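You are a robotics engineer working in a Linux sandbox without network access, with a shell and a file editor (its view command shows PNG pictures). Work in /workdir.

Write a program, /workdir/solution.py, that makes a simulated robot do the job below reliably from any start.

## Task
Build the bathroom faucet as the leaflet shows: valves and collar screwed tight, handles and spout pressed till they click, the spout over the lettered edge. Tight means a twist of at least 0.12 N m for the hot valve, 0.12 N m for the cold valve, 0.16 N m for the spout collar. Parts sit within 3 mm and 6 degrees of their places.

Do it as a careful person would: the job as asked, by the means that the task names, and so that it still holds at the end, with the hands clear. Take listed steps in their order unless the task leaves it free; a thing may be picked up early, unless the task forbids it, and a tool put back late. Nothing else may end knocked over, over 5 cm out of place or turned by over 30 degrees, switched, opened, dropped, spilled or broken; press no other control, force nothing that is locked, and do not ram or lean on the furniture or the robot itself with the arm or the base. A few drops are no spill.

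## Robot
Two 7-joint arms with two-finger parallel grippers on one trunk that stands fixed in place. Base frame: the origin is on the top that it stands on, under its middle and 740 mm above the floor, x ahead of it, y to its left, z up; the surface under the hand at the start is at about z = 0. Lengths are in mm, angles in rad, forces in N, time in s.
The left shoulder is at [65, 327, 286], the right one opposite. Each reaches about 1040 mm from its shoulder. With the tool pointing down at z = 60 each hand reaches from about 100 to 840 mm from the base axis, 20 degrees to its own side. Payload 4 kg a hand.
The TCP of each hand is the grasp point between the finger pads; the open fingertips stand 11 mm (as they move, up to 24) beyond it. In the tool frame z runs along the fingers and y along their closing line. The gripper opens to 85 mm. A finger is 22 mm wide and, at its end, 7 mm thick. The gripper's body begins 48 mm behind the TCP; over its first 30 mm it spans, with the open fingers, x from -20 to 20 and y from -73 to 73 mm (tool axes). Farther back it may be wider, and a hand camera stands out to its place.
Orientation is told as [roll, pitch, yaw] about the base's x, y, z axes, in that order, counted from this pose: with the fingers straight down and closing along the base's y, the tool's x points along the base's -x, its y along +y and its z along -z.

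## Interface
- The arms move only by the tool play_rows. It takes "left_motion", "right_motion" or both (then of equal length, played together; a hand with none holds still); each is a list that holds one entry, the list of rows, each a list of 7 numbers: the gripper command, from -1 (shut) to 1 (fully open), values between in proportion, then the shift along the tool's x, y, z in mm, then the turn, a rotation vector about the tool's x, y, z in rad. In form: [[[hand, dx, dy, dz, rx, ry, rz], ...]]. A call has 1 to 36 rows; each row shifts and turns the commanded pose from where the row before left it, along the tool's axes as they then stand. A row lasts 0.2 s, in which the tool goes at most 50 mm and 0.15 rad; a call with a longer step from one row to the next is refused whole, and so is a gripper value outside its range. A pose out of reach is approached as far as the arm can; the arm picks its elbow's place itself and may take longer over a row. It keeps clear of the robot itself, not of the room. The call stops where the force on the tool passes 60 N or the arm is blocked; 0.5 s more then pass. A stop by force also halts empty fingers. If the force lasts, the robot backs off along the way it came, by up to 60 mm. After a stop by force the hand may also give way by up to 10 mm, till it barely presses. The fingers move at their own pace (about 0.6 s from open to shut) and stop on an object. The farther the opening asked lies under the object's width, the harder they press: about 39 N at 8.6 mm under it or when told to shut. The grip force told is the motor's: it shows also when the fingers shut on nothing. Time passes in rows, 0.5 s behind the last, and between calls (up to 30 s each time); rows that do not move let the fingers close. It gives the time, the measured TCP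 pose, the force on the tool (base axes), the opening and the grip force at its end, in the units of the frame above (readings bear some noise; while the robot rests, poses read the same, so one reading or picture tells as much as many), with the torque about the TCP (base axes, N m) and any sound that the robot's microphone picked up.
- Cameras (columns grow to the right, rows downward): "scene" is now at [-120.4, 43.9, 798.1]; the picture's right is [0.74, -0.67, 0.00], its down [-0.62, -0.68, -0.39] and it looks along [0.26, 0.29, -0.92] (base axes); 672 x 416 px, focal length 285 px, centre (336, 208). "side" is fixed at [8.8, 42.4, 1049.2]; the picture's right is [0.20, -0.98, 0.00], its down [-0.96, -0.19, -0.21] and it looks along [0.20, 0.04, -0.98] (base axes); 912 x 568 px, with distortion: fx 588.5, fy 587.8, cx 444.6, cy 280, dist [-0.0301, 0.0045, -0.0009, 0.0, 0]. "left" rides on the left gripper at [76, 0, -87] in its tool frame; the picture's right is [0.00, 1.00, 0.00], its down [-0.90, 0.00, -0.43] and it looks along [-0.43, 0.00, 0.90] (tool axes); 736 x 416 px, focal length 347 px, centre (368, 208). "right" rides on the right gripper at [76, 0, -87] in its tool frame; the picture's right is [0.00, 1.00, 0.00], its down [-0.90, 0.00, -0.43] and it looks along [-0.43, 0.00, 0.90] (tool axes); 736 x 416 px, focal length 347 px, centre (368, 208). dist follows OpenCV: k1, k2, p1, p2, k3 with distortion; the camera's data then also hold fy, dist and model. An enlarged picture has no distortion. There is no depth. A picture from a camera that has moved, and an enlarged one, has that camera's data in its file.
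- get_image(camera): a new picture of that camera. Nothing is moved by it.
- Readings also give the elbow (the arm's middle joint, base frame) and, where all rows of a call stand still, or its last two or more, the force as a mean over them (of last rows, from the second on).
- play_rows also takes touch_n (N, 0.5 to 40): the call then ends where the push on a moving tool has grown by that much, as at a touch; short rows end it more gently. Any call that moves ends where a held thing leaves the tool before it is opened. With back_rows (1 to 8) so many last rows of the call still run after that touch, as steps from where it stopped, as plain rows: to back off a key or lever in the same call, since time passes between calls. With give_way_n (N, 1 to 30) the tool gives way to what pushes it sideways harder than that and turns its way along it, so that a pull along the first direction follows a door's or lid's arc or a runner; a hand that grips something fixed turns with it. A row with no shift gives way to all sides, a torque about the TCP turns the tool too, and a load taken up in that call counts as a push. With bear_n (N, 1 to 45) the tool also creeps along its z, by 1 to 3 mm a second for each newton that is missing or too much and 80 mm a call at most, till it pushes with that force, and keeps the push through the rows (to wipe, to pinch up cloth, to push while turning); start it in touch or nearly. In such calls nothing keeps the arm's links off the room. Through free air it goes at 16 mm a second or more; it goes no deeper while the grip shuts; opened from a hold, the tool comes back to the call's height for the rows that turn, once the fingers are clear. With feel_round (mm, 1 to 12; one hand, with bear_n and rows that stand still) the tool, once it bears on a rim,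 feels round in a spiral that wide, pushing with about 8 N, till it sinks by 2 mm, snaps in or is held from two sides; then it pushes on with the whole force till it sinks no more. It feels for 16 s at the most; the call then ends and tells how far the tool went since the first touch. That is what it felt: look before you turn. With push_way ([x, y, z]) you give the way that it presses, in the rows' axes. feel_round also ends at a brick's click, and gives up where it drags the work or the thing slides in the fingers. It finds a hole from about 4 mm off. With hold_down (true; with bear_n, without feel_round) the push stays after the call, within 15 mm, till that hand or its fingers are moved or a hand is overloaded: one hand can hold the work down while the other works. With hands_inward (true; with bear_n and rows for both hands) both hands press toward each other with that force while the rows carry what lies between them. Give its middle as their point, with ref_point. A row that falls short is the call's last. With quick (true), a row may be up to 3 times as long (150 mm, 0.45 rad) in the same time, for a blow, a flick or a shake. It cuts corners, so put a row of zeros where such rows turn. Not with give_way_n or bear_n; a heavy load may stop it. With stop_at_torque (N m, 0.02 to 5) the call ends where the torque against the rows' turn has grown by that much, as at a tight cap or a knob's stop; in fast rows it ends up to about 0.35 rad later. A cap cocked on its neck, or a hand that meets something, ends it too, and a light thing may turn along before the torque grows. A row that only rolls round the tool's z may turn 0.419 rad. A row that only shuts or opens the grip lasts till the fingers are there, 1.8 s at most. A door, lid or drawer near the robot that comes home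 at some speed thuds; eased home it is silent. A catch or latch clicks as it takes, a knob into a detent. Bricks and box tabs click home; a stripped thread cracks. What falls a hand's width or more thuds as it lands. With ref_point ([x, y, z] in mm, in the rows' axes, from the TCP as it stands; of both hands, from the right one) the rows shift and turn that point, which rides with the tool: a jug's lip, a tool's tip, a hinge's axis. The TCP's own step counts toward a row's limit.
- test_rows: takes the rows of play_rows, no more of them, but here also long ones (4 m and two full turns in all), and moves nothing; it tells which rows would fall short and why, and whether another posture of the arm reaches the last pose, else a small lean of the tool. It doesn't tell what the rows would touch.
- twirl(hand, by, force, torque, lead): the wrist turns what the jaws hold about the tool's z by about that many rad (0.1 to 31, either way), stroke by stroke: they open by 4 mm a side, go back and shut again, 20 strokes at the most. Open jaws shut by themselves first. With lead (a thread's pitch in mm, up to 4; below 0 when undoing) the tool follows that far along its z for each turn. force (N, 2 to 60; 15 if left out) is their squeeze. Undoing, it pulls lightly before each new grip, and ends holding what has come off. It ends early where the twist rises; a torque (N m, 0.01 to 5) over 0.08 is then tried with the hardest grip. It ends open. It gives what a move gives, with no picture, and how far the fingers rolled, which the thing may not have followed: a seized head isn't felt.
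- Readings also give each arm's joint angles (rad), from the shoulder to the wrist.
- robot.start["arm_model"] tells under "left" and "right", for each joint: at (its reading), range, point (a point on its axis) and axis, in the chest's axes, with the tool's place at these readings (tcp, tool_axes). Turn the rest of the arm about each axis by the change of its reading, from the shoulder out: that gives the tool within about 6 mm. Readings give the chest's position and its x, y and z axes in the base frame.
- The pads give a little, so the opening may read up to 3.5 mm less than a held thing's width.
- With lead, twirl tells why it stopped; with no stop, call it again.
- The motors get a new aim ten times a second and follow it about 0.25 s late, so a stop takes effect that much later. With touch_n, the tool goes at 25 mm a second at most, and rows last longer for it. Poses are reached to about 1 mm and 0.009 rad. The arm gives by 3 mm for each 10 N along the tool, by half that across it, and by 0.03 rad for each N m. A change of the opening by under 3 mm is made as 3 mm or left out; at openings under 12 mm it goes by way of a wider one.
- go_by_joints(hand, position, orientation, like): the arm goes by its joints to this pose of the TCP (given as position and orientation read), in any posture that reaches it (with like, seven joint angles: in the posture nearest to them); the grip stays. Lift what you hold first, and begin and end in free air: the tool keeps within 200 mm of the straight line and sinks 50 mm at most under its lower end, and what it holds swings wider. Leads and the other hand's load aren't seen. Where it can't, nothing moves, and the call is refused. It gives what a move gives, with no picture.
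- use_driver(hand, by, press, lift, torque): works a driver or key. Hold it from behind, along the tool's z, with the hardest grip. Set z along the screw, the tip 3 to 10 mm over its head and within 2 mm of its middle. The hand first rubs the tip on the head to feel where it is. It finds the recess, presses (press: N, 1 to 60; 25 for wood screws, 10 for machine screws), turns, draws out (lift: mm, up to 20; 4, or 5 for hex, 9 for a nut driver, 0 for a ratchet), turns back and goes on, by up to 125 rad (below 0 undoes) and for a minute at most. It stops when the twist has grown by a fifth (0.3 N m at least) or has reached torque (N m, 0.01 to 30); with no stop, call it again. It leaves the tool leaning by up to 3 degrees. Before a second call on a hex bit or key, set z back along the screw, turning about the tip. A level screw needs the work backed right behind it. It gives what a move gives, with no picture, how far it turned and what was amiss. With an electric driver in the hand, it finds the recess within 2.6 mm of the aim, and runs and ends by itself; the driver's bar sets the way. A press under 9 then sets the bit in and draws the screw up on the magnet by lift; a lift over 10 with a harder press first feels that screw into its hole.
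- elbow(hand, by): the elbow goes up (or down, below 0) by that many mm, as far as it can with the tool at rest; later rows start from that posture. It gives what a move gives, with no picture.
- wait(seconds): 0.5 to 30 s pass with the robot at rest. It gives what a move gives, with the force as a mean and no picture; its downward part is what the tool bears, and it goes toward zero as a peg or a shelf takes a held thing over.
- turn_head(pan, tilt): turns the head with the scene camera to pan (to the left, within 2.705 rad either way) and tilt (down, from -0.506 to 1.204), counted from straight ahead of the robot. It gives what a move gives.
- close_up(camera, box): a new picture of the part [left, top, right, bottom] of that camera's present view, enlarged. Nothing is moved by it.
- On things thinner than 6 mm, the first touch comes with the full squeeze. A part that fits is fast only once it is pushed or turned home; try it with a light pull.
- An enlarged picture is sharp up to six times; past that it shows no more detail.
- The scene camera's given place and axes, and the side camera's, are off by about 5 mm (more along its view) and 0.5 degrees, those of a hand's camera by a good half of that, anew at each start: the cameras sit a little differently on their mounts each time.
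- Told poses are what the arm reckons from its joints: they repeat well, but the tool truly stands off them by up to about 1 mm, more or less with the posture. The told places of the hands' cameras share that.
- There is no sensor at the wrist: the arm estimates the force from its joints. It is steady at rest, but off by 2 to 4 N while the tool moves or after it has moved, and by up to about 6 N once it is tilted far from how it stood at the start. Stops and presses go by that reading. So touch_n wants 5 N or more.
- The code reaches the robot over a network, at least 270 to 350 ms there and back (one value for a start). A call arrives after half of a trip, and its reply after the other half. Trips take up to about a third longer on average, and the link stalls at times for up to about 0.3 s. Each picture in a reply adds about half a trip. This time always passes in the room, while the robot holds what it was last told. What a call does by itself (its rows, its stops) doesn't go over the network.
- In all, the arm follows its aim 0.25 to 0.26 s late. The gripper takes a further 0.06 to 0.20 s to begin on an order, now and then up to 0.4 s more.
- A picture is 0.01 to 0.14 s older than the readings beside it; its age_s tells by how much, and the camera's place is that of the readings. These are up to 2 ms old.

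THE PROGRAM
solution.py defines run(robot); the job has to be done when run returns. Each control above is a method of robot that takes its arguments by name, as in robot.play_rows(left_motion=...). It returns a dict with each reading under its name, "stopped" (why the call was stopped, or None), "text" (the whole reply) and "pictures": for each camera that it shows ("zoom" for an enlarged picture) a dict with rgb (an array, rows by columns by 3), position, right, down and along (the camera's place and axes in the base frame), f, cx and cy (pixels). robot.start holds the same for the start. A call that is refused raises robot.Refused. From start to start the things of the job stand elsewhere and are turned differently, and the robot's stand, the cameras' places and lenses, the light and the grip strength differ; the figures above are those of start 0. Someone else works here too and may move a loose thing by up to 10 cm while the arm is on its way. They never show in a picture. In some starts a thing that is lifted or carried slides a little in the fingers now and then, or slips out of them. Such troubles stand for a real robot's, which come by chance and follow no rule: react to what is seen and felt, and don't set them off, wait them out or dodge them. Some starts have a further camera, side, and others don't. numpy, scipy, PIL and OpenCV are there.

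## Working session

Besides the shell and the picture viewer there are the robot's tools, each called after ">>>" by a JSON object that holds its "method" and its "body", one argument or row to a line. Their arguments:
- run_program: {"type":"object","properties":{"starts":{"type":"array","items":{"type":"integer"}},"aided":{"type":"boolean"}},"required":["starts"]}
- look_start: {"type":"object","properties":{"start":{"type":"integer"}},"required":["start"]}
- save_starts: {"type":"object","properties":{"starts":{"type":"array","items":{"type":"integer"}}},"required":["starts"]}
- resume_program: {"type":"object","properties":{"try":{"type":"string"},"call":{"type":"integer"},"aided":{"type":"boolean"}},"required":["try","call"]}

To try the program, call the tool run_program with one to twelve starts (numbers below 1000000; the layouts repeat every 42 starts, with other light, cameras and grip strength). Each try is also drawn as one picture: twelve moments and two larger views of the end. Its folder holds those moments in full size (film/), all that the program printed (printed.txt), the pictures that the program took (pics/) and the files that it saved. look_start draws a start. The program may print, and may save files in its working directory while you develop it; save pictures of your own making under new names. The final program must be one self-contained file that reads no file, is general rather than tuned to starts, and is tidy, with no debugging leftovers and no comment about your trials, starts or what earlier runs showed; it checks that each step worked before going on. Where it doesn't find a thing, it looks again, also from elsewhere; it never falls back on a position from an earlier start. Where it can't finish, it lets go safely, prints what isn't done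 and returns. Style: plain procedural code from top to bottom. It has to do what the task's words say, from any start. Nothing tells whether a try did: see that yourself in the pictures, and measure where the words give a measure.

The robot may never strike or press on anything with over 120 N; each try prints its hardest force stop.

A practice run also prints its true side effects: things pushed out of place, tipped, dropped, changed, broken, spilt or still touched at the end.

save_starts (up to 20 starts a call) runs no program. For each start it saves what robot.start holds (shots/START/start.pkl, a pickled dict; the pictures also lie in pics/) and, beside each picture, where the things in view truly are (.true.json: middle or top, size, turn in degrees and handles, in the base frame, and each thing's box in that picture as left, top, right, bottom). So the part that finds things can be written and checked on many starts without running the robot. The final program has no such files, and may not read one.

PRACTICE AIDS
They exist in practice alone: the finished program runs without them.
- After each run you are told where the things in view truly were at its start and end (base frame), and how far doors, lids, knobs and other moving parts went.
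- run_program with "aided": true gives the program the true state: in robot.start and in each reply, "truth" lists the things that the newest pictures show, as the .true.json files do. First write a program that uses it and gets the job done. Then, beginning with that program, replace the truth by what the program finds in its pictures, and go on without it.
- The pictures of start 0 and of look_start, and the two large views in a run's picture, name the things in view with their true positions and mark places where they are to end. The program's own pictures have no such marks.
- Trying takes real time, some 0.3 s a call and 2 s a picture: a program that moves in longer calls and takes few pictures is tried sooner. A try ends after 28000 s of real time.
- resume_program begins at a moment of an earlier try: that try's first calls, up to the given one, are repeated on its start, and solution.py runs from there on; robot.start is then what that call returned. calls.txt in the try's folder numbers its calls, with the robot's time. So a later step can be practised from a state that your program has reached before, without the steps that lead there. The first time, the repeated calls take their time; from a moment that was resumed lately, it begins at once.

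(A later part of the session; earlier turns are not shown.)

>>> {"method": "run_program", "body": {
  "starts": [0,1,3,4,5,7,12,18,21,30,33,41]
}}

```text
start 0: the program crashed; ended at 1071 s after 364 calls; force stops 0; side effects: tap spout is still touched; picture: runs/023_start0/film.png
truly, at the start (base frame, mm): valve cover middle [117.0, 139.0, 19.0], turned -64.0 degrees; valve cover middle [291.0, 535.0, 19.0], turned -70.0 degrees; plug rod middle [270.0, -76.0, 41.0], turned -79.0 degrees; hot valve middle [363.0, 355.0, 12.0], turned -28.0 degrees; hot faucet handle middle [166.0, -127.0, 13.0], turned -179.0 degrees; cold faucet handle middle [334.0, 183.0, 13.0], turned 41.0 degrees; spout collar middle [282.0, 412.0, 13.0], turned 43.0 degrees; faucet spout middle [221.0, -9.0, 80.0], turned -79.0 degrees; leaflet middle [528.0, 207.0, 133.0], turned -90.0 degrees; spout block middle [263.0, -37.0, 17.0], turned -79.0 degrees; valve block middle [162.0, 465.0, 10.0], turned -90.0 degrees
truly, at the end (base frame, mm): valve cover middle [202.0, 306.0, 57.0], turned -73.0 degrees; valve cover middle [203.0, 155.0, 57.0], turned -147.0 degrees; plug rod middle [240.0, 230.0, 74.0], turned -49.0 degrees; hot valve middle [202.0, 305.0, 66.0], turned -149.0 degrees; hot faucet handle middle [202.0, 305.0, 90.0], turned -44.0 degrees; cold faucet handle middle [202.0, 155.0, 90.0], turned 56.0 degrees; spout collar middle [202.0, 230.0, 52.0], turned -1.0 degrees; faucet spout middle [169.0, 230.0, 160.0], turned -90.0 degrees; valve block middle [162.0, 465.0, 10.0], turned -90.0 degrees; spout block middle [263.0, -38.0, 17.0], turned -79.0 degrees; leaflet middle [528.0, 207.0, 133.0], turned -90.0 degrees
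Traceback (most recent call last):
  File "solution.py", line 1850, in run
    try: _run(robot)
         ~~~~^^^^^^^
  File "solution.py", line 1790, in run
    install(name)
    ~~~~~~~^^^^^^
  File "solution.py", line 1774, in install
    bring(name)
    ~~~~~^^^^^^
  File "solution.py", line 1629, in bring
    if straight and insert(name):
                    ~~~~~~^^^^^^
  File "solution.py", line 1571, in insert
    sight_load()
    ~~~~~~~~~~^^
  File "solution.py", line 1437, in sight_load
    best = track(name, view, held.in_tool, (2, 0.5, 5, 0.015, 0.2, 0), pads)
  File "solution.py", line 996, in track
    S.log(name, view, judge(name, view, best))  # DEBUG
                      ~~~~~^^^^^^^^^^^^^^^^^^
  File "solution.py", line 965, in judge
    found.edge = edge_score(name, view, found.pose[None], 0.5 * GRAINS[kind_of(name)][0],
                                                                ~~~~~~^^^^^^^^^^^^^^^
KeyError: 'spout end'

start 1: the program crashed; ended at 1036 s after 387 calls; force stops 1, the hardest at 60 N; side effects: tap spout is still touched; picture: runs/023_start1/film.png
truly, at the start (base frame, mm): valve cover middle [129.0, 128.0, 19.0], turned 120.0 degrees; valve cover middle [443.0, 292.0, 19.0], turned -29.0 degrees; plug rod middle [446.0, -174.0, 41.0], turned -70.0 degrees; hot valve middle [426.0, 358.0, 12.0], turned -94.0 degrees; hot faucet handle middle [386.0, 117.0, 13.0], turned -105.0 degrees; cold valve middle [150.0, 286.0, 12.0], turned -23.0 degrees; cold faucet handle middle [150.0, -107.0, 13.0], turned -143.0 degrees; spout collar middle [410.0, 211.0, 13.0], turned 176.0 degrees; faucet spout middle [387.0, -115.0, 80.0], turned -70.0 degrees; spout block middle [433.0, -136.0, 17.0], turned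 -70.0 degrees; valve block middle [262.0, 315.0, 10.0], turned -90.0 degrees; leaflet middle [657.0, 17.0, 133.0], turned -89.0 degrees
truly, at the end (base frame, mm): valve cover middle [302.0, 5.0, 57.0], turned 80.0 degrees; valve cover middle [301.0, 155.0, 57.0], turned -59.0 degrees; plug rod middle [340.0, 80.0, 74.0], turned -101.0 degrees; hot valve middle [302.0, 155.0, 66.0], turned -142.0 degrees; hot faucet handle middle [302.0, 155.0, 90.0], turned -135.0 degrees; cold valve middle [302.0, 5.0, 66.0], turned 58.0 degrees; cold faucet handle middle [302.0, 5.0, 90.0], turned -117.0 degrees; spout collar middle [302.0, 80.0, 52.0], turned 176.0 degrees; faucet spout middle [269.0, 81.0, 159.0], turned -90.0 degrees; valve block middle [262.0, 315.0, 10.0], turned -90.0 degrees; spout block middle [432.0, -137.0, 17.0], turned -70.0 degrees; leaflet middle [657.0, 17.0, 133.0], turned -89.0 degrees
Traceback (most recent call last):
  File "solution.py", line 1850, in run
    try: _run(robot)
         ~~~~^^^^^^^
  File "solution.py", line 1790, in run
    install(name)
    ~~~~~~~^^^^^^
  File "solution.py", line 1774, in install
    bring(name)
    ~~~~~^^^^^^
  File "solution.py", line 1629, in bring
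    if straight and insert(name):
                    ~~~~~~^^^^^^
  File "solution.py", line 1571, in insert
    sight_load()
    ~~~~~~~~~~^^
  File "solution.py", line 1437, in sight_load
    best = track(name, view, held.in_tool, (2, 0.5, 5, 0.015, 0.2, 0), pads)
  File "solution.py", line 996, in track
    S.log(name, view, judge(name, view, best))  # DEBUG
                      ~~~~~^^^^^^^^^^^^^^^^^^
  File "solution.py", line 965, in judge
    found.edge = edge_score(name, view, found.pose[None], 0.5 * GRAINS[kind_of(name)][0],
                                                                ~~~~~~^^^^^^^^^^^^^^^
KeyError: 'spout end'

start 3: the program ran to its end; ended at 278 s after 73 calls; force stops 0; side effects: none; picture: runs/023_start3/film.png
truly, at the start (base frame, mm): valve cover middle [141.0, 129.0, 19.0], turned -169.0 degrees; valve cover middle [221.0, 76.0, 19.0], turned 176.0 degrees; plug rod middle [658.0, -24.0, 41.0], turned -22.0 degrees; hot valve middle [271.0, -180.0, 12.0], turned -2.0 degrees; hot faucet handle middle [381.0, 131.0, 13.0], turned 160.0 degrees; cold valve middle [65.0, 105.0, 12.0], turned -32.0 degrees; cold faucet handle middle [741.0, -164.0, 13.0], turned -138.0 degrees; spout collar middle [137.0, -15.0, 13.0], turned 57.0 degrees; faucet spout middle [575.0, -29.0, 80.0], turned -22.0 degrees; leaflet middle [446.0, 295.0, 133.0], turned -7.0 degrees; spout block middle [621.0, -9.0, 17.0], turned -22.0 degrees; valve block middle [135.0, -88.0, 10.0], turned 0.0 degrees
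truly, at the end (base frame, mm): valve cover middle [141.0, 129.0, 19.0], turned -169.0 degrees; valve cover middle [221.0, 76.0, 19.0], turned 176.0 degrees; plug rod middle [658.0, -24.0, 41.0], turned -22.0 degrees; hot valve middle [271.0, -180.0, 12.0], turned -2.0 degrees; hot faucet handle middle [381.0, 131.0, 13.0], turned 160.0 degrees; cold valve middle [65.0, 105.0, 12.0], turned -32.0 degrees; cold faucet handle middle [741.0, -164.0, 13.0], turned -138.0 degrees; spout collar middle [137.0, -15.0, 13.0], turned 57.0 degrees; faucet spout middle [575.0, -29.0, 80.0], turned -22.0 degrees
hot valve: no free way for the left arm
hot valve: no free way for the left arm
hot valve: no free way for the left arm
hot valve: no free way for the left arm
hot valve: no free way for the left arm
hot valve: no free way for the left arm
hot valve: no free way for the left arm
hot valve: no free way for the left arm
hot valve: no free way for the left arm
hot valve: no free way for the left arm
hot valve: no free way for the left arm
hot valve: no free way for the left arm
hot valve: no free way for the left arm
hot valve: no free way for the left arm
Stopped: the hot valve could not be fitted. Not done: hot valve, cold valve, collar, first cover, second cover, hot handle, cold handle, rod, spout.

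start 4: the program ran to its end; ended at 1192 s after 420 calls; force stops 0; side effects: none; picture: runs/023_start4/film.png
truly, at the start (base frame, mm): valve cover middle [435.0, 84.0, 19.0], turned 12.0 degrees; valve cover middle [193.0, 123.0, 19.0], turned 151.0 degrees; plug rod middle [762.0, -9.0, 41.0], turned -18.0 degrees; hot valve middle [591.0, 108.0, 12.0], turned -64.0 degrees; hot faucet handle middle [447.0, -189.0, 13.0], turned -56.0 degrees; cold valve middle [221.0, 42.0, 12.0], turned -2.0 degrees; cold faucet handle middle [737.0, -193.0, 13.0], turned -73.0 degrees; spout collar middle [372.0, -179.0, 13.0], turned -160.0 degrees; faucet spout middle [679.0, -20.0, 80.0], turned -18.0 degrees; leaflet middle [578.0, 264.0, 133.0], turned 4.0 degrees; valve block middle [235.0, -88.0, 10.0], turned 0.0 degrees; spout block middle [723.0, 3.0, 17.0], turned -18.0 degrees
truly, at the end (base frame, mm): valve cover middle [395.0, -48.0, 57.0], turned 11.0 degrees; valve cover middle [193.0, 123.0, 19.0], turned 151.0 degrees; plug rod middle [762.0, -9.0, 41.0], turned -18.0 degrees; hot valve middle [395.0, -48.0, 66.0], turned -133.0 degrees; hot faucet handle middle [447.0, -189.0, 13.0], turned -56.0 degrees; cold valve middle [545.0, -48.0, 66.0], turned 0.0 degrees; cold faucet handle middle [737.0, -193.0, 13.0], turned -73.0 degrees; spout collar middle [470.0, -48.0, 52.0], turned -30.0 degrees; faucet spout middle [679.0, -20.0, 80.0], turned -18.0 degrees
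collar: the collar has slipped out
collar: the collar has slipped out
Stopped: the second cover could not be fitted. Not done: second cover, hot handle, cold handle, rod, spout.

start 5: the program ran to its end; ended at 697 s after 284 calls; force stops 0; side effects: none; picture: runs/023_start5/film.png
truly, at the start (base frame, mm): valve cover middle [150.0, 177.0, 19.0], turned 151.0 degrees; valve cover middle [414.0, 307.0, 19.0], turned 145.0 degrees; plug rod middle [293.0, -84.0, 41.0], turned -85.0 degrees; hot valve middle [377.0, 155.0, 18.0], turned -94.0 degrees; hot faucet handle middle [435.0, 80.0, 13.0], turned 15.0 degrees; cold valve middle [144.0, 308.0, 12.0], turned 151.0 degrees; cold faucet handle middle [64.0, 186.0, 13.0], turned -38.0 degrees; spout collar middle [443.0, 488.0, 13.0], turned 102.0 degrees; faucet spout middle [251.0, -13.0, 80.0], turned -85.0 degrees; spout block middle [290.0, -45.0, 17.0], turned -85.0 degrees; leaflet middle [613.0, 229.0, 133.0], turned -97.0 degrees; valve block middle [262.0, 415.0, 10.0], turned -90.0 degrees
truly, at the end (base frame, mm): valve cover middle [150.0, 177.0, 19.0], turned 151.0 degrees; valve cover middle [414.0, 307.0, 19.0], turned 145.0 degrees; plug rod middle [387.0, -52.0, 41.0], turned -25.0 degrees; hot valve middle [302.0, 255.0, 66.0], turned -29.0 degrees; hot faucet handle middle [435.0, 80.0, 13.0], turned 15.0 degrees; cold valve middle [436.0, -109.0, 12.0], turned -12.0 degrees; cold faucet handle middle [64.0, 186.0, 13.0], turned -38.0 degrees; spout collar middle [443.0, 488.0, 13.0], turned 102.0 degrees; faucet spout middle [305.0, -35.0, 80.0], turned -38.0 degrees
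cold valve: no free way for the right arm
cold valve: no free way for the right arm
Stopped: the cold valve could not be fitted. Not done: cold valve, collar, first cover, second cover, hot handle, cold handle, rod, spout.

start 7: the program crashed; ended at 1001 s after 380 calls; force stops 0; side effects: tap spout is still touched; picture: runs/023_start7/film.png
truly, at the start (base frame, mm): valve cover middle [409.0, 234.0, 19.0], turned 23.0 degrees; valve cover middle [479.0, -38.0, 19.0], turned 165.0 degrees; plug rod middle [316.0, -217.0, 41.0], turned -107.0 degrees; hot valve middle [419.0, 154.0, 12.0], turned 33.0 degrees; hot faucet handle middle [155.0, -54.0, 13.0], turned 164.0 degrees; cold valve middle [374.0, 52.0, 19.0], turned -88.0 degrees; cold faucet handle middle [208.0, 155.0, 13.0], turned -168.0 degrees; spout collar middle [152.0, 373.0, 13.0], turned 66.0 degrees; faucet spout middle [304.0, -135.0, 80.0], turned -107.0 degrees; spout block middle [328.0, -179.0, 17.0], turned -107.0 degrees; valve block middle [262.0, 315.0, 10.0], turned -90.0 degrees; leaflet middle [643.0, 113.0, 133.0], turned -96.0 degrees
truly, at the end (base frame, mm): valve cover middle [302.0, 5.0, 57.0], turned 23.0 degrees; valve cover middle [302.0, 155.0, 57.0], turned -165.0 degrees; plug rod middle [340.0, 80.0, 74.0], turned -77.0 degrees; hot valve middle [302.0, 155.0, 66.0], turned 90.0 degrees; hot faucet handle middle [302.0, 155.0, 90.0], turned 150.0 degrees; cold valve middle [302.0, 5.0, 66.0], turned -123.0 degrees; cold faucet handle middle [302.0, 5.0, 90.0], turned -168.0 degrees; spout collar middle [302.0, 80.0, 52.0], turned 52.0 degrees; faucet spout middle [269.0, 78.0, 159.0], turned -87.0 degrees; valve block middle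 [262.0, 315.0, 10.0], turned -90.0 degrees; spout block middle [328.0, -179.0, 17.0], turned -107.0 degrees; leaflet middle [643.0, 113.0, 133.0], turned -96.0 degrees
Traceback (most recent call last):
  File "solution.py", line 1850, in run
    try: _run(robot)
         ~~~~^^^^^^^
  File "solution.py", line 1790, in run
    install(name)
    ~~~~~~~^^^^^^
  File "solution.py", line 1774, in install
    bring(name)
    ~~~~~^^^^^^
  File "solution.py", line 1629, in bring
    if straight and insert(name):
                    ~~~~~~^^^^^^
  File "solution.py", line 1571, in insert
    sight_load()
    ~~~~~~~~~~^^
  File "solution.py", line 1437, in sight_load
    best = track(name, view, held.in_tool, (2, 0.5, 5, 0.015, 0.2, 0), pads)
  File "solution.py", line 996, in track
    S.log(name, view, judge(name, view, best))  # DEBUG
                      ~~~~~^^^^^^^^^^^^^^^^^^
  File "solution.py", line 965, in judge
    found.edge = edge_score(name, view, found.pose[None], 0.5 * GRAINS[kind_of(name)][0],
                                                                ~~~~~~^^^^^^^^^^^^^^^
KeyError: 'spout end'

start 12: the program ran to its end; ended at 1050 s after 370 calls; force stops 0; side effects: none; picture: runs/023_start12/film.png
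truly, at the start (base frame, mm): valve cover middle [367.0, 396.0, 19.0], turned -94.0 degrees; valve cover middle [134.0, 430.0, 19.0], turned 38.0 degrees; plug rod middle [312.0, -9.0, 41.0], turned -97.0 degrees; hot faucet handle middle [445.0, 272.0, 13.0], turned -6.0 degrees; cold valve middle [379.0, 230.0, 12.0], turned -74.0 degrees; cold faucet handle middle [100.0, 45.0, 13.0], turned -107.0 degrees; spout collar middle [334.0, 499.0, 13.0], turned -118.0 degrees; faucet spout middle [285.0, 70.0, 80.0], turned -97.0 degrees; spout block middle [317.0, 31.0, 17.0], turned -97.0 degrees; leaflet middle [597.0, 339.0, 133.0], turned -88.0 degrees; valve block middle [212.0, 515.0, 10.0], turned -90.0 degrees
truly, at the end (base frame, mm): valve cover middle [252.0, 355.0, 57.0], turned -79.0 degrees; valve cover middle [252.0, 206.0, 57.0], turned -23.0 degrees; plug rod middle [291.0, 280.0, 74.0], turned -67.0 degrees; hot faucet handle middle [252.0, 355.0, 90.0], turned 9.0 degrees; cold valve middle [252.0, 205.0, 66.0], turned -134.0 degrees; cold faucet handle middle [252.0, 205.0, 90.0], turned 163.0 degrees; spout collar middle [252.0, 280.0, 52.0], turned -157.0 degrees; faucet spout middle [285.0, 68.0, 80.0], turned -97.0 degrees
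Stopped: the rod could not be fitted. Not done: rod, spout.

start 18: the program ran to its end; ended at 1233 s after 380 calls; force stops 0; side effects: none; picture: runs/023_start18/film.png
truly, at the start (base frame, mm): valve cover middle [43.0, 237.0, 19.0], turned 17.0 degrees; valve cover middle [311.0, 512.0, 19.0], turned 89.0 degrees; plug rod middle [164.0, -36.0, 41.0], turned -122.0 degrees; hot valve middle [282.0, 394.0, 12.0], turned -122.0 degrees; hot faucet handle middle [321.0, 117.0, 13.0], turned 101.0 degrees; cold valve middle [305.0, 230.0, 12.0], turned 43.0 degrees; cold faucet handle middle [308.0, 47.0, 13.0], turned 106.0 degrees; spout collar middle [69.0, 453.0, 13.0], turned -142.0 degrees; faucet spout middle [173.0, 47.0, 80.0], turned -122.0 degrees; leaflet middle [539.0, 166.0, 133.0], turned -90.0 degrees; spout block middle [185.0, -2.0, 17.0], turned -122.0 degrees; valve block middle [162.0, 465.0, 10.0], turned -90.0 degrees
truly, at the end (base frame, mm): valve cover middle [103.0, 219.0, 19.0], turned 28.0 degrees; valve cover middle [311.0, 512.0, 19.0], turned 89.0 degrees; plug rod middle [163.0, -38.0, 41.0], turned -122.0 degrees; hot valve middle [202.0, 305.0, 66.0], turned -135.0 degrees; hot faucet handle middle [321.0, 117.0, 13.0], turned 101.0 degrees; cold valve middle [202.0, 155.0, 66.0], turned 91.0 degrees; cold faucet handle middle [308.0, 47.0, 13.0], turned 106.0 degrees; spout collar middle [202.0, 230.0, 52.0], turned -156.0 degrees; faucet spout middle [172.0, 44.0, 80.0], turned -123.0 degrees
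first cover: no free way for the right arm
first cover: no free way for the right arm
first cover: no free way for the right arm
first cover: no free way for the right arm
first cover: no hand can get at the first cover
Stopped: the first cover could not be fitted. Not done: first cover, second cover, hot handle, cold handle, rod, spout.

start 21: the program crashed; ended at 1492 s after 537 calls; force stops 0; side effects: tap spout is still touched; picture: runs/023_start21/film.png
truly, at the start (base frame, mm): valve cover middle [367.0, 584.0, 19.0], turned 121.0 degrees; valve cover middle [245.0, 612.0, 19.0], turned 4.0 degrees; plug rod middle [310.0, -81.0, 41.0], turned -117.0 degrees; hot valve middle [11.0, 433.0, 12.0], turned -98.0 degrees; hot faucet handle middle [9.0, 199.0, 13.0], turned 29.0 degrees; cold valve middle [264.0, 83.0, 12.0], turned 109.0 degrees; cold faucet handle middle [116.0, -36.0, 13.0], turned -60.0 degrees; spout collar middle [338.0, 304.0, 13.0], turned -112.0 degrees; faucet spout middle [312.0, 3.0, 80.0], turned -117.0 degrees; spout block middle [328.0, -45.0, 17.0], turned -117.0 degrees; leaflet middle [519.0, 260.0, 133.0], turned -92.0 degrees; valve block middle [212.0, 465.0, 10.0], turned -90.0 degrees
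truly, at the end (base frame, mm): valve cover middle [253.0, 305.0, 57.0], turned 61.0 degrees; valve cover middle [252.0, 155.0, 57.0], turned -85.0 degrees; plug rod middle [290.0, 230.0, 74.0], turned -87.0 degrees; hot valve middle [252.0, 305.0, 66.0], turned -89.0 degrees; hot faucet handle middle [252.0, 305.0, 90.0], turned -27.0 degrees; cold valve middle [252.0, 155.0, 66.0], turned -105.0 degrees; cold faucet handle middle [252.0, 155.0, 90.0], turned -90.0 degrees; spout collar middle [252.0, 230.0, 52.0], turned -127.0 degrees; faucet spout middle [219.0, 231.0, 158.0], turned -91.0 degrees; leaflet middle [521.0, 276.0, 133.0], turned -92.0 degrees; valve block middle [212.0, 465.0, 10.0], turned -90.0 degrees; spout block middle [327.0, -46.0, 17.0], turned -117.0 degrees
cold valve: no free way for the right arm
cold valve: no free way for the right arm
cold valve: the cold valve is not to be found
hot handle: no free way for the right arm
Traceback (most recent call last):
  File "solution.py", line 1850, in run
    try: _run(robot)
         ~~~~^^^^^^^
  File "solution.py", line 1790, in run
    install(name)
    ~~~~~~~^^^^^^
  File "solution.py", line 1774, in install
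    bring(name)
    ~~~~~^^^^^^
  File "solution.py", line 1629, in bring
    if straight and insert(name):
                    ~~~~~~^^^^^^
  File "solution.py", line 1571, in insert
    sight_load()
    ~~~~~~~~~~^^
  File "solution.py", line 1437, in sight_load
    best = track(name, view, held.in_tool, (2, 0.5, 5, 0.015, 0.2, 0), pads)
  File "solution.py", line 996, in track
    S.log(name, view, judge(name, view, best))  # DEBUG
                      ~~~~~^^^^^^^^^^^^^^^^^^
  File "solution.py", line 965, in judge
    found.edge = edge_score(name, view, found.pose[None], 0.5 * GRAINS[kind_of(name)][0],
                                                                ~~~~~~^^^^^^^^^^^^^^^
KeyError: 'spout end'

start 30: the program crashed; ended at 1163 s after 431 calls; force stops 0; side effects: tap spout is still touched; picture: runs/023_start30/film.png
truly, at the start (base frame, mm): valve cover middle [385.0, 369.0, 19.0], turned -60.0 degrees; valve cover middle [56.0, 130.0, 19.0], turned 74.0 degrees; plug rod middle [337.0, -334.0, 41.0], turned -98.0 degrees; hot valve middle [522.0, 157.0, 12.0], turned 11.0 degrees; hot faucet handle middle [234.0, -176.0, 13.0], turned -4.0 degrees; cold valve middle [219.0, 41.0, 12.0], turned 146.0 degrees; cold faucet handle middle [104.0, -225.0, 13.0], turned -11.0 degrees; spout collar middle [140.0, 62.0, 13.0], turned -62.0 degrees; faucet spout middle [312.0, -255.0, 80.0], turned -98.0 degrees; leaflet middle [608.0, -134.0, 133.0], turned -80.0 degrees; spout block middle [343.0, -294.0, 17.0], turned -98.0 degrees; valve block middle [262.0, 215.0, 10.0], turned -90.0 degrees
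truly, at the end (base frame, mm): valve cover middle [302.0, -95.0, 57.0], turned -120.0 degrees; valve cover middle [302.0, 56.0, 57.0], turned 29.0 degrees; plug rod middle [340.0, -20.0, 74.0], turned -52.0 degrees; hot valve middle [302.0, 55.0, 66.0], turned 150.0 degrees; hot faucet handle middle [302.0, 55.0, 90.0], turned -19.0 degrees; cold valve middle [302.0, -95.0, 66.0], turned -86.0 degrees; cold faucet handle middle [302.0, -95.0, 90.0], turned 3.0 degrees; spout collar middle [302.0, -20.0, 52.0], turned -76.0 degrees; faucet spout middle [270.0, -20.0, 160.0], turned -90.0 degrees; valve block middle [262.0, 215.0, 10.0], turned -90.0 degrees; spout block middle [342.0, -294.0, 17.0], turned -98.0 degrees; leaflet middle [608.0, -134.0, 133.0], turned -80.0 degrees
Traceback (most recent call last):
  File "solution.py", line 1850, in run
    try: _run(robot)
         ~~~~^^^^^^^
  File "solution.py", line 1790, in run
    install(name)
    ~~~~~~~^^^^^^
  File "solution.py", line 1774, in install
    bring(name)
    ~~~~~^^^^^^
  File "solution.py", line 1629, in bring
    if straight and insert(name):
                    ~~~~~~^^^^^^
  File "solution.py", line 1571, in insert
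    sight_load()
    ~~~~~~~~~~^^
  File "solution.py", line 1437, in sight_load
    best = track(name, view, held.in_tool, (2, 0.5, 5, 0.015, 0.2, 0), pads)
  File "solution.py", line 996, in track
    S.log(name, view, judge(name, view, best))  # DEBUG
                      ~~~~~^^^^^^^^^^^^^^^^^^
  File "solution.py", line 965, in judge
    found.edge = edge_score(name, view, found.pose[None], 0.5 * GRAINS[kind_of(name)][0],
                                                                ~~~~~~^^^^^^^^^^^^^^^
KeyError: 'spout end'

start 33: the program crashed; ended at 995 s after 364 calls; force stops 0; side effects: tap spout is still touched; picture: runs/023_start33/film.png
truly, at the start (base frame, mm): valve cover middle [306.0, 293.0, 19.0], turned 178.0 degrees; valve cover middle [86.0, 241.0, 19.0], turned 93.0 degrees; plug rod middle [258.0, -294.0, 41.0], turned -62.0 degrees; hot valve middle [28.0, 102.0, 12.0], turned 122.0 degrees; hot faucet handle middle [144.0, 115.0, 13.0], turned 170.0 degrees; cold valve middle [92.0, 29.0, 12.0], turned -100.0 degrees; cold faucet handle middle [385.0, -163.0, 13.0], turned 10.0 degrees; spout collar middle [392.0, 315.0, 13.0], turned -173.0 degrees; faucet spout middle [191.0, -244.0, 80.0], turned -62.0 degrees; leaflet middle [589.0, 133.0, 133.0], turned -91.0 degrees; spout block middle [240.0, -258.0, 17.0], turned -62.0 degrees; valve block middle [212.0, 265.0, 10.0], turned -90.0 degrees
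truly, at the end (base frame, mm): valve cover middle [252.0, -45.0, 57.0], turned 163.0 degrees; valve cover middle [252.0, 105.0, 57.0], turned -13.0 degrees; plug rod middle [290.0, 31.0, 74.0], turned -47.0 degrees; hot valve middle [252.0, 105.0, 66.0], turned 74.0 degrees; hot faucet handle middle [252.0, 105.0, 90.0], turned 155.0 degrees; cold valve middle [252.0, -45.0, 66.0], turned -59.0 degrees; cold faucet handle middle [252.0, -45.0, 90.0], turned 40.0 degrees; spout collar middle [252.0, 30.0, 52.0], turned 128.0 degrees; faucet spout middle [220.0, 30.0, 160.0], turned -89.0 degrees; valve block middle [212.0, 265.0, 10.0], turned -90.0 degrees; spout block middle [240.0, -258.0, 17.0], turned -62.0 degrees; leaflet middle [589.0, 133.0, 133.0], turned -91.0 degrees
Traceback (most recent call last):
  File "solution.py", line 1850, in run
    try: _run(robot)
         ~~~~^^^^^^^
  File "solution.py", line 1790, in run
    install(name)
    ~~~~~~~^^^^^^
  File "solution.py", line 1774, in install
    bring(name)
    ~~~~~^^^^^^
  File "solution.py", line 1629, in bring
    if straight and insert(name):
                    ~~~~~~^^^^^^
  File "solution.py", line 1571, in insert
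    sight_load()
    ~~~~~~~~~~^^
  File "solution.py", line 1437, in sight_load
    best = track(name, view, held.in_tool, (2, 0.5, 5, 0.015, 0.2, 0), pads)
  File "solution.py", line 996, in track
    S.log(name, view, judge(name, view, best))  # DEBUG
                      ~~~~~^^^^^^^^^^^^^^^^^^
  File "solution.py", line 965, in judge
    found.edge = edge_score(name, view, found.pose[None], 0.5 * GRAINS[kind_of(name)][0],
                                                                ~~~~~~^^^^^^^^^^^^^^^
KeyError: 'spout end'

start 41: the program crashed; ended at 1022 s after 388 calls; force stops 0; side effects: tap spout is still touched; picture: runs/023_start41/film.png
truly, at the start (base frame, mm): valve cover middle [466.0, -139.0, 19.0], turned -35.0 degrees; valve cover middle [355.0, -221.0, 19.0], turned -154.0 degrees; plug rod middle [720.0, -36.0, 41.0], turned 24.0 degrees; hot valve middle [479.0, 79.0, 12.0], turned 123.0 degrees; hot faucet handle middle [585.0, 65.0, 13.0], turned 87.0 degrees; cold valve middle [319.0, -72.0, 12.0], turned -161.0 degrees; cold faucet handle middle [789.0, -226.0, 13.0], turned -83.0 degrees; spout collar middle [270.0, -189.0, 13.0], turned -6.0 degrees; faucet spout middle [665.0, -99.0, 80.0], turned 24.0 degrees; leaflet middle [446.0, 291.0, 133.0], turned 1.0 degrees; valve block middle [235.0, -88.0, 10.0], turned 0.0 degrees; spout block middle [683.0, -53.0, 17.0], turned 24.0 degrees
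truly, at the end (base frame, mm): valve cover middle [396.0, -48.0, 57.0], turned -80.0 degrees; valve cover middle [545.0, -47.0, 57.0], turned -139.0 degrees; plug rod middle [470.0, -10.0, 74.0], turned 31.0 degrees; hot valve middle [395.0, -48.0, 66.0], turned 122.0 degrees; hot faucet handle middle [395.0, -48.0, 90.0], turned 72.0 degrees; cold valve middle [545.0, -48.0, 66.0], turned 75.0 degrees; cold faucet handle middle [545.0, -48.0, 90.0], turned -82.0 degrees; spout collar middle [470.0, -48.0, 52.0], turned 43.0 degrees; faucet spout middle [469.0, -81.0, 158.0], turned 0.0 degrees; spout block middle [682.0, -53.0, 17.0], turned 23.0 degrees; valve block middle [235.0, -88.0, 10.0], turned 0.0 degrees; leaflet middle [446.0, 291.0, 133.0], turned 1.0 degrees
Traceback (most recent call last):
  File "solution.py", line 1850, in run
    try: _run(robot)
         ~~~~^^^^^^^
  File "solution.py", line 1790, in run
    install(name)
    ~~~~~~~^^^^^^
  File "solution.py", line 1774, in install
    bring(name)
    ~~~~~^^^^^^
  File "solution.py", line 1629, in bring
    if straight and insert(name):
                    ~~~~~~^^^^^^
  File "solution.py", line 1571, in insert
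    sight_load()
    ~~~~~~~~~~^^
  File "solution.py", line 1437, in sight_load
    best = track(name, view, held.in_tool, (2, 0.5, 5, 0.015, 0.2, 0), pads)
  File "solution.py", line 996, in track
    S.log(name, view, judge(name, view, best))  # DEBUG
                      ~~~~~^^^^^^^^^^^^^^^^^^
  File "solution.py", line 965, in judge
    found.edge = edge_score(name, view, found.pose[None], 0.5 * GRAINS[kind_of(name)][0],
                                                                ~~~~~~^^^^^^^^^^^^^^^
KeyError: 'spout end'
```

```bash
cd /workdir; wc -l src/* dev/dbg.py
```

```text
  117 src/00_head.py
  110 src/10_geom.py
  227 src/20_arm.py
  126 src/30_motion.py
  192 src/40_sight.py
  254 src/45_find.py
  156 src/50_plan.py
  281 src/55_look.py
  336 src/60_work.py
   56 dev/dbg.py
 1855 total
```

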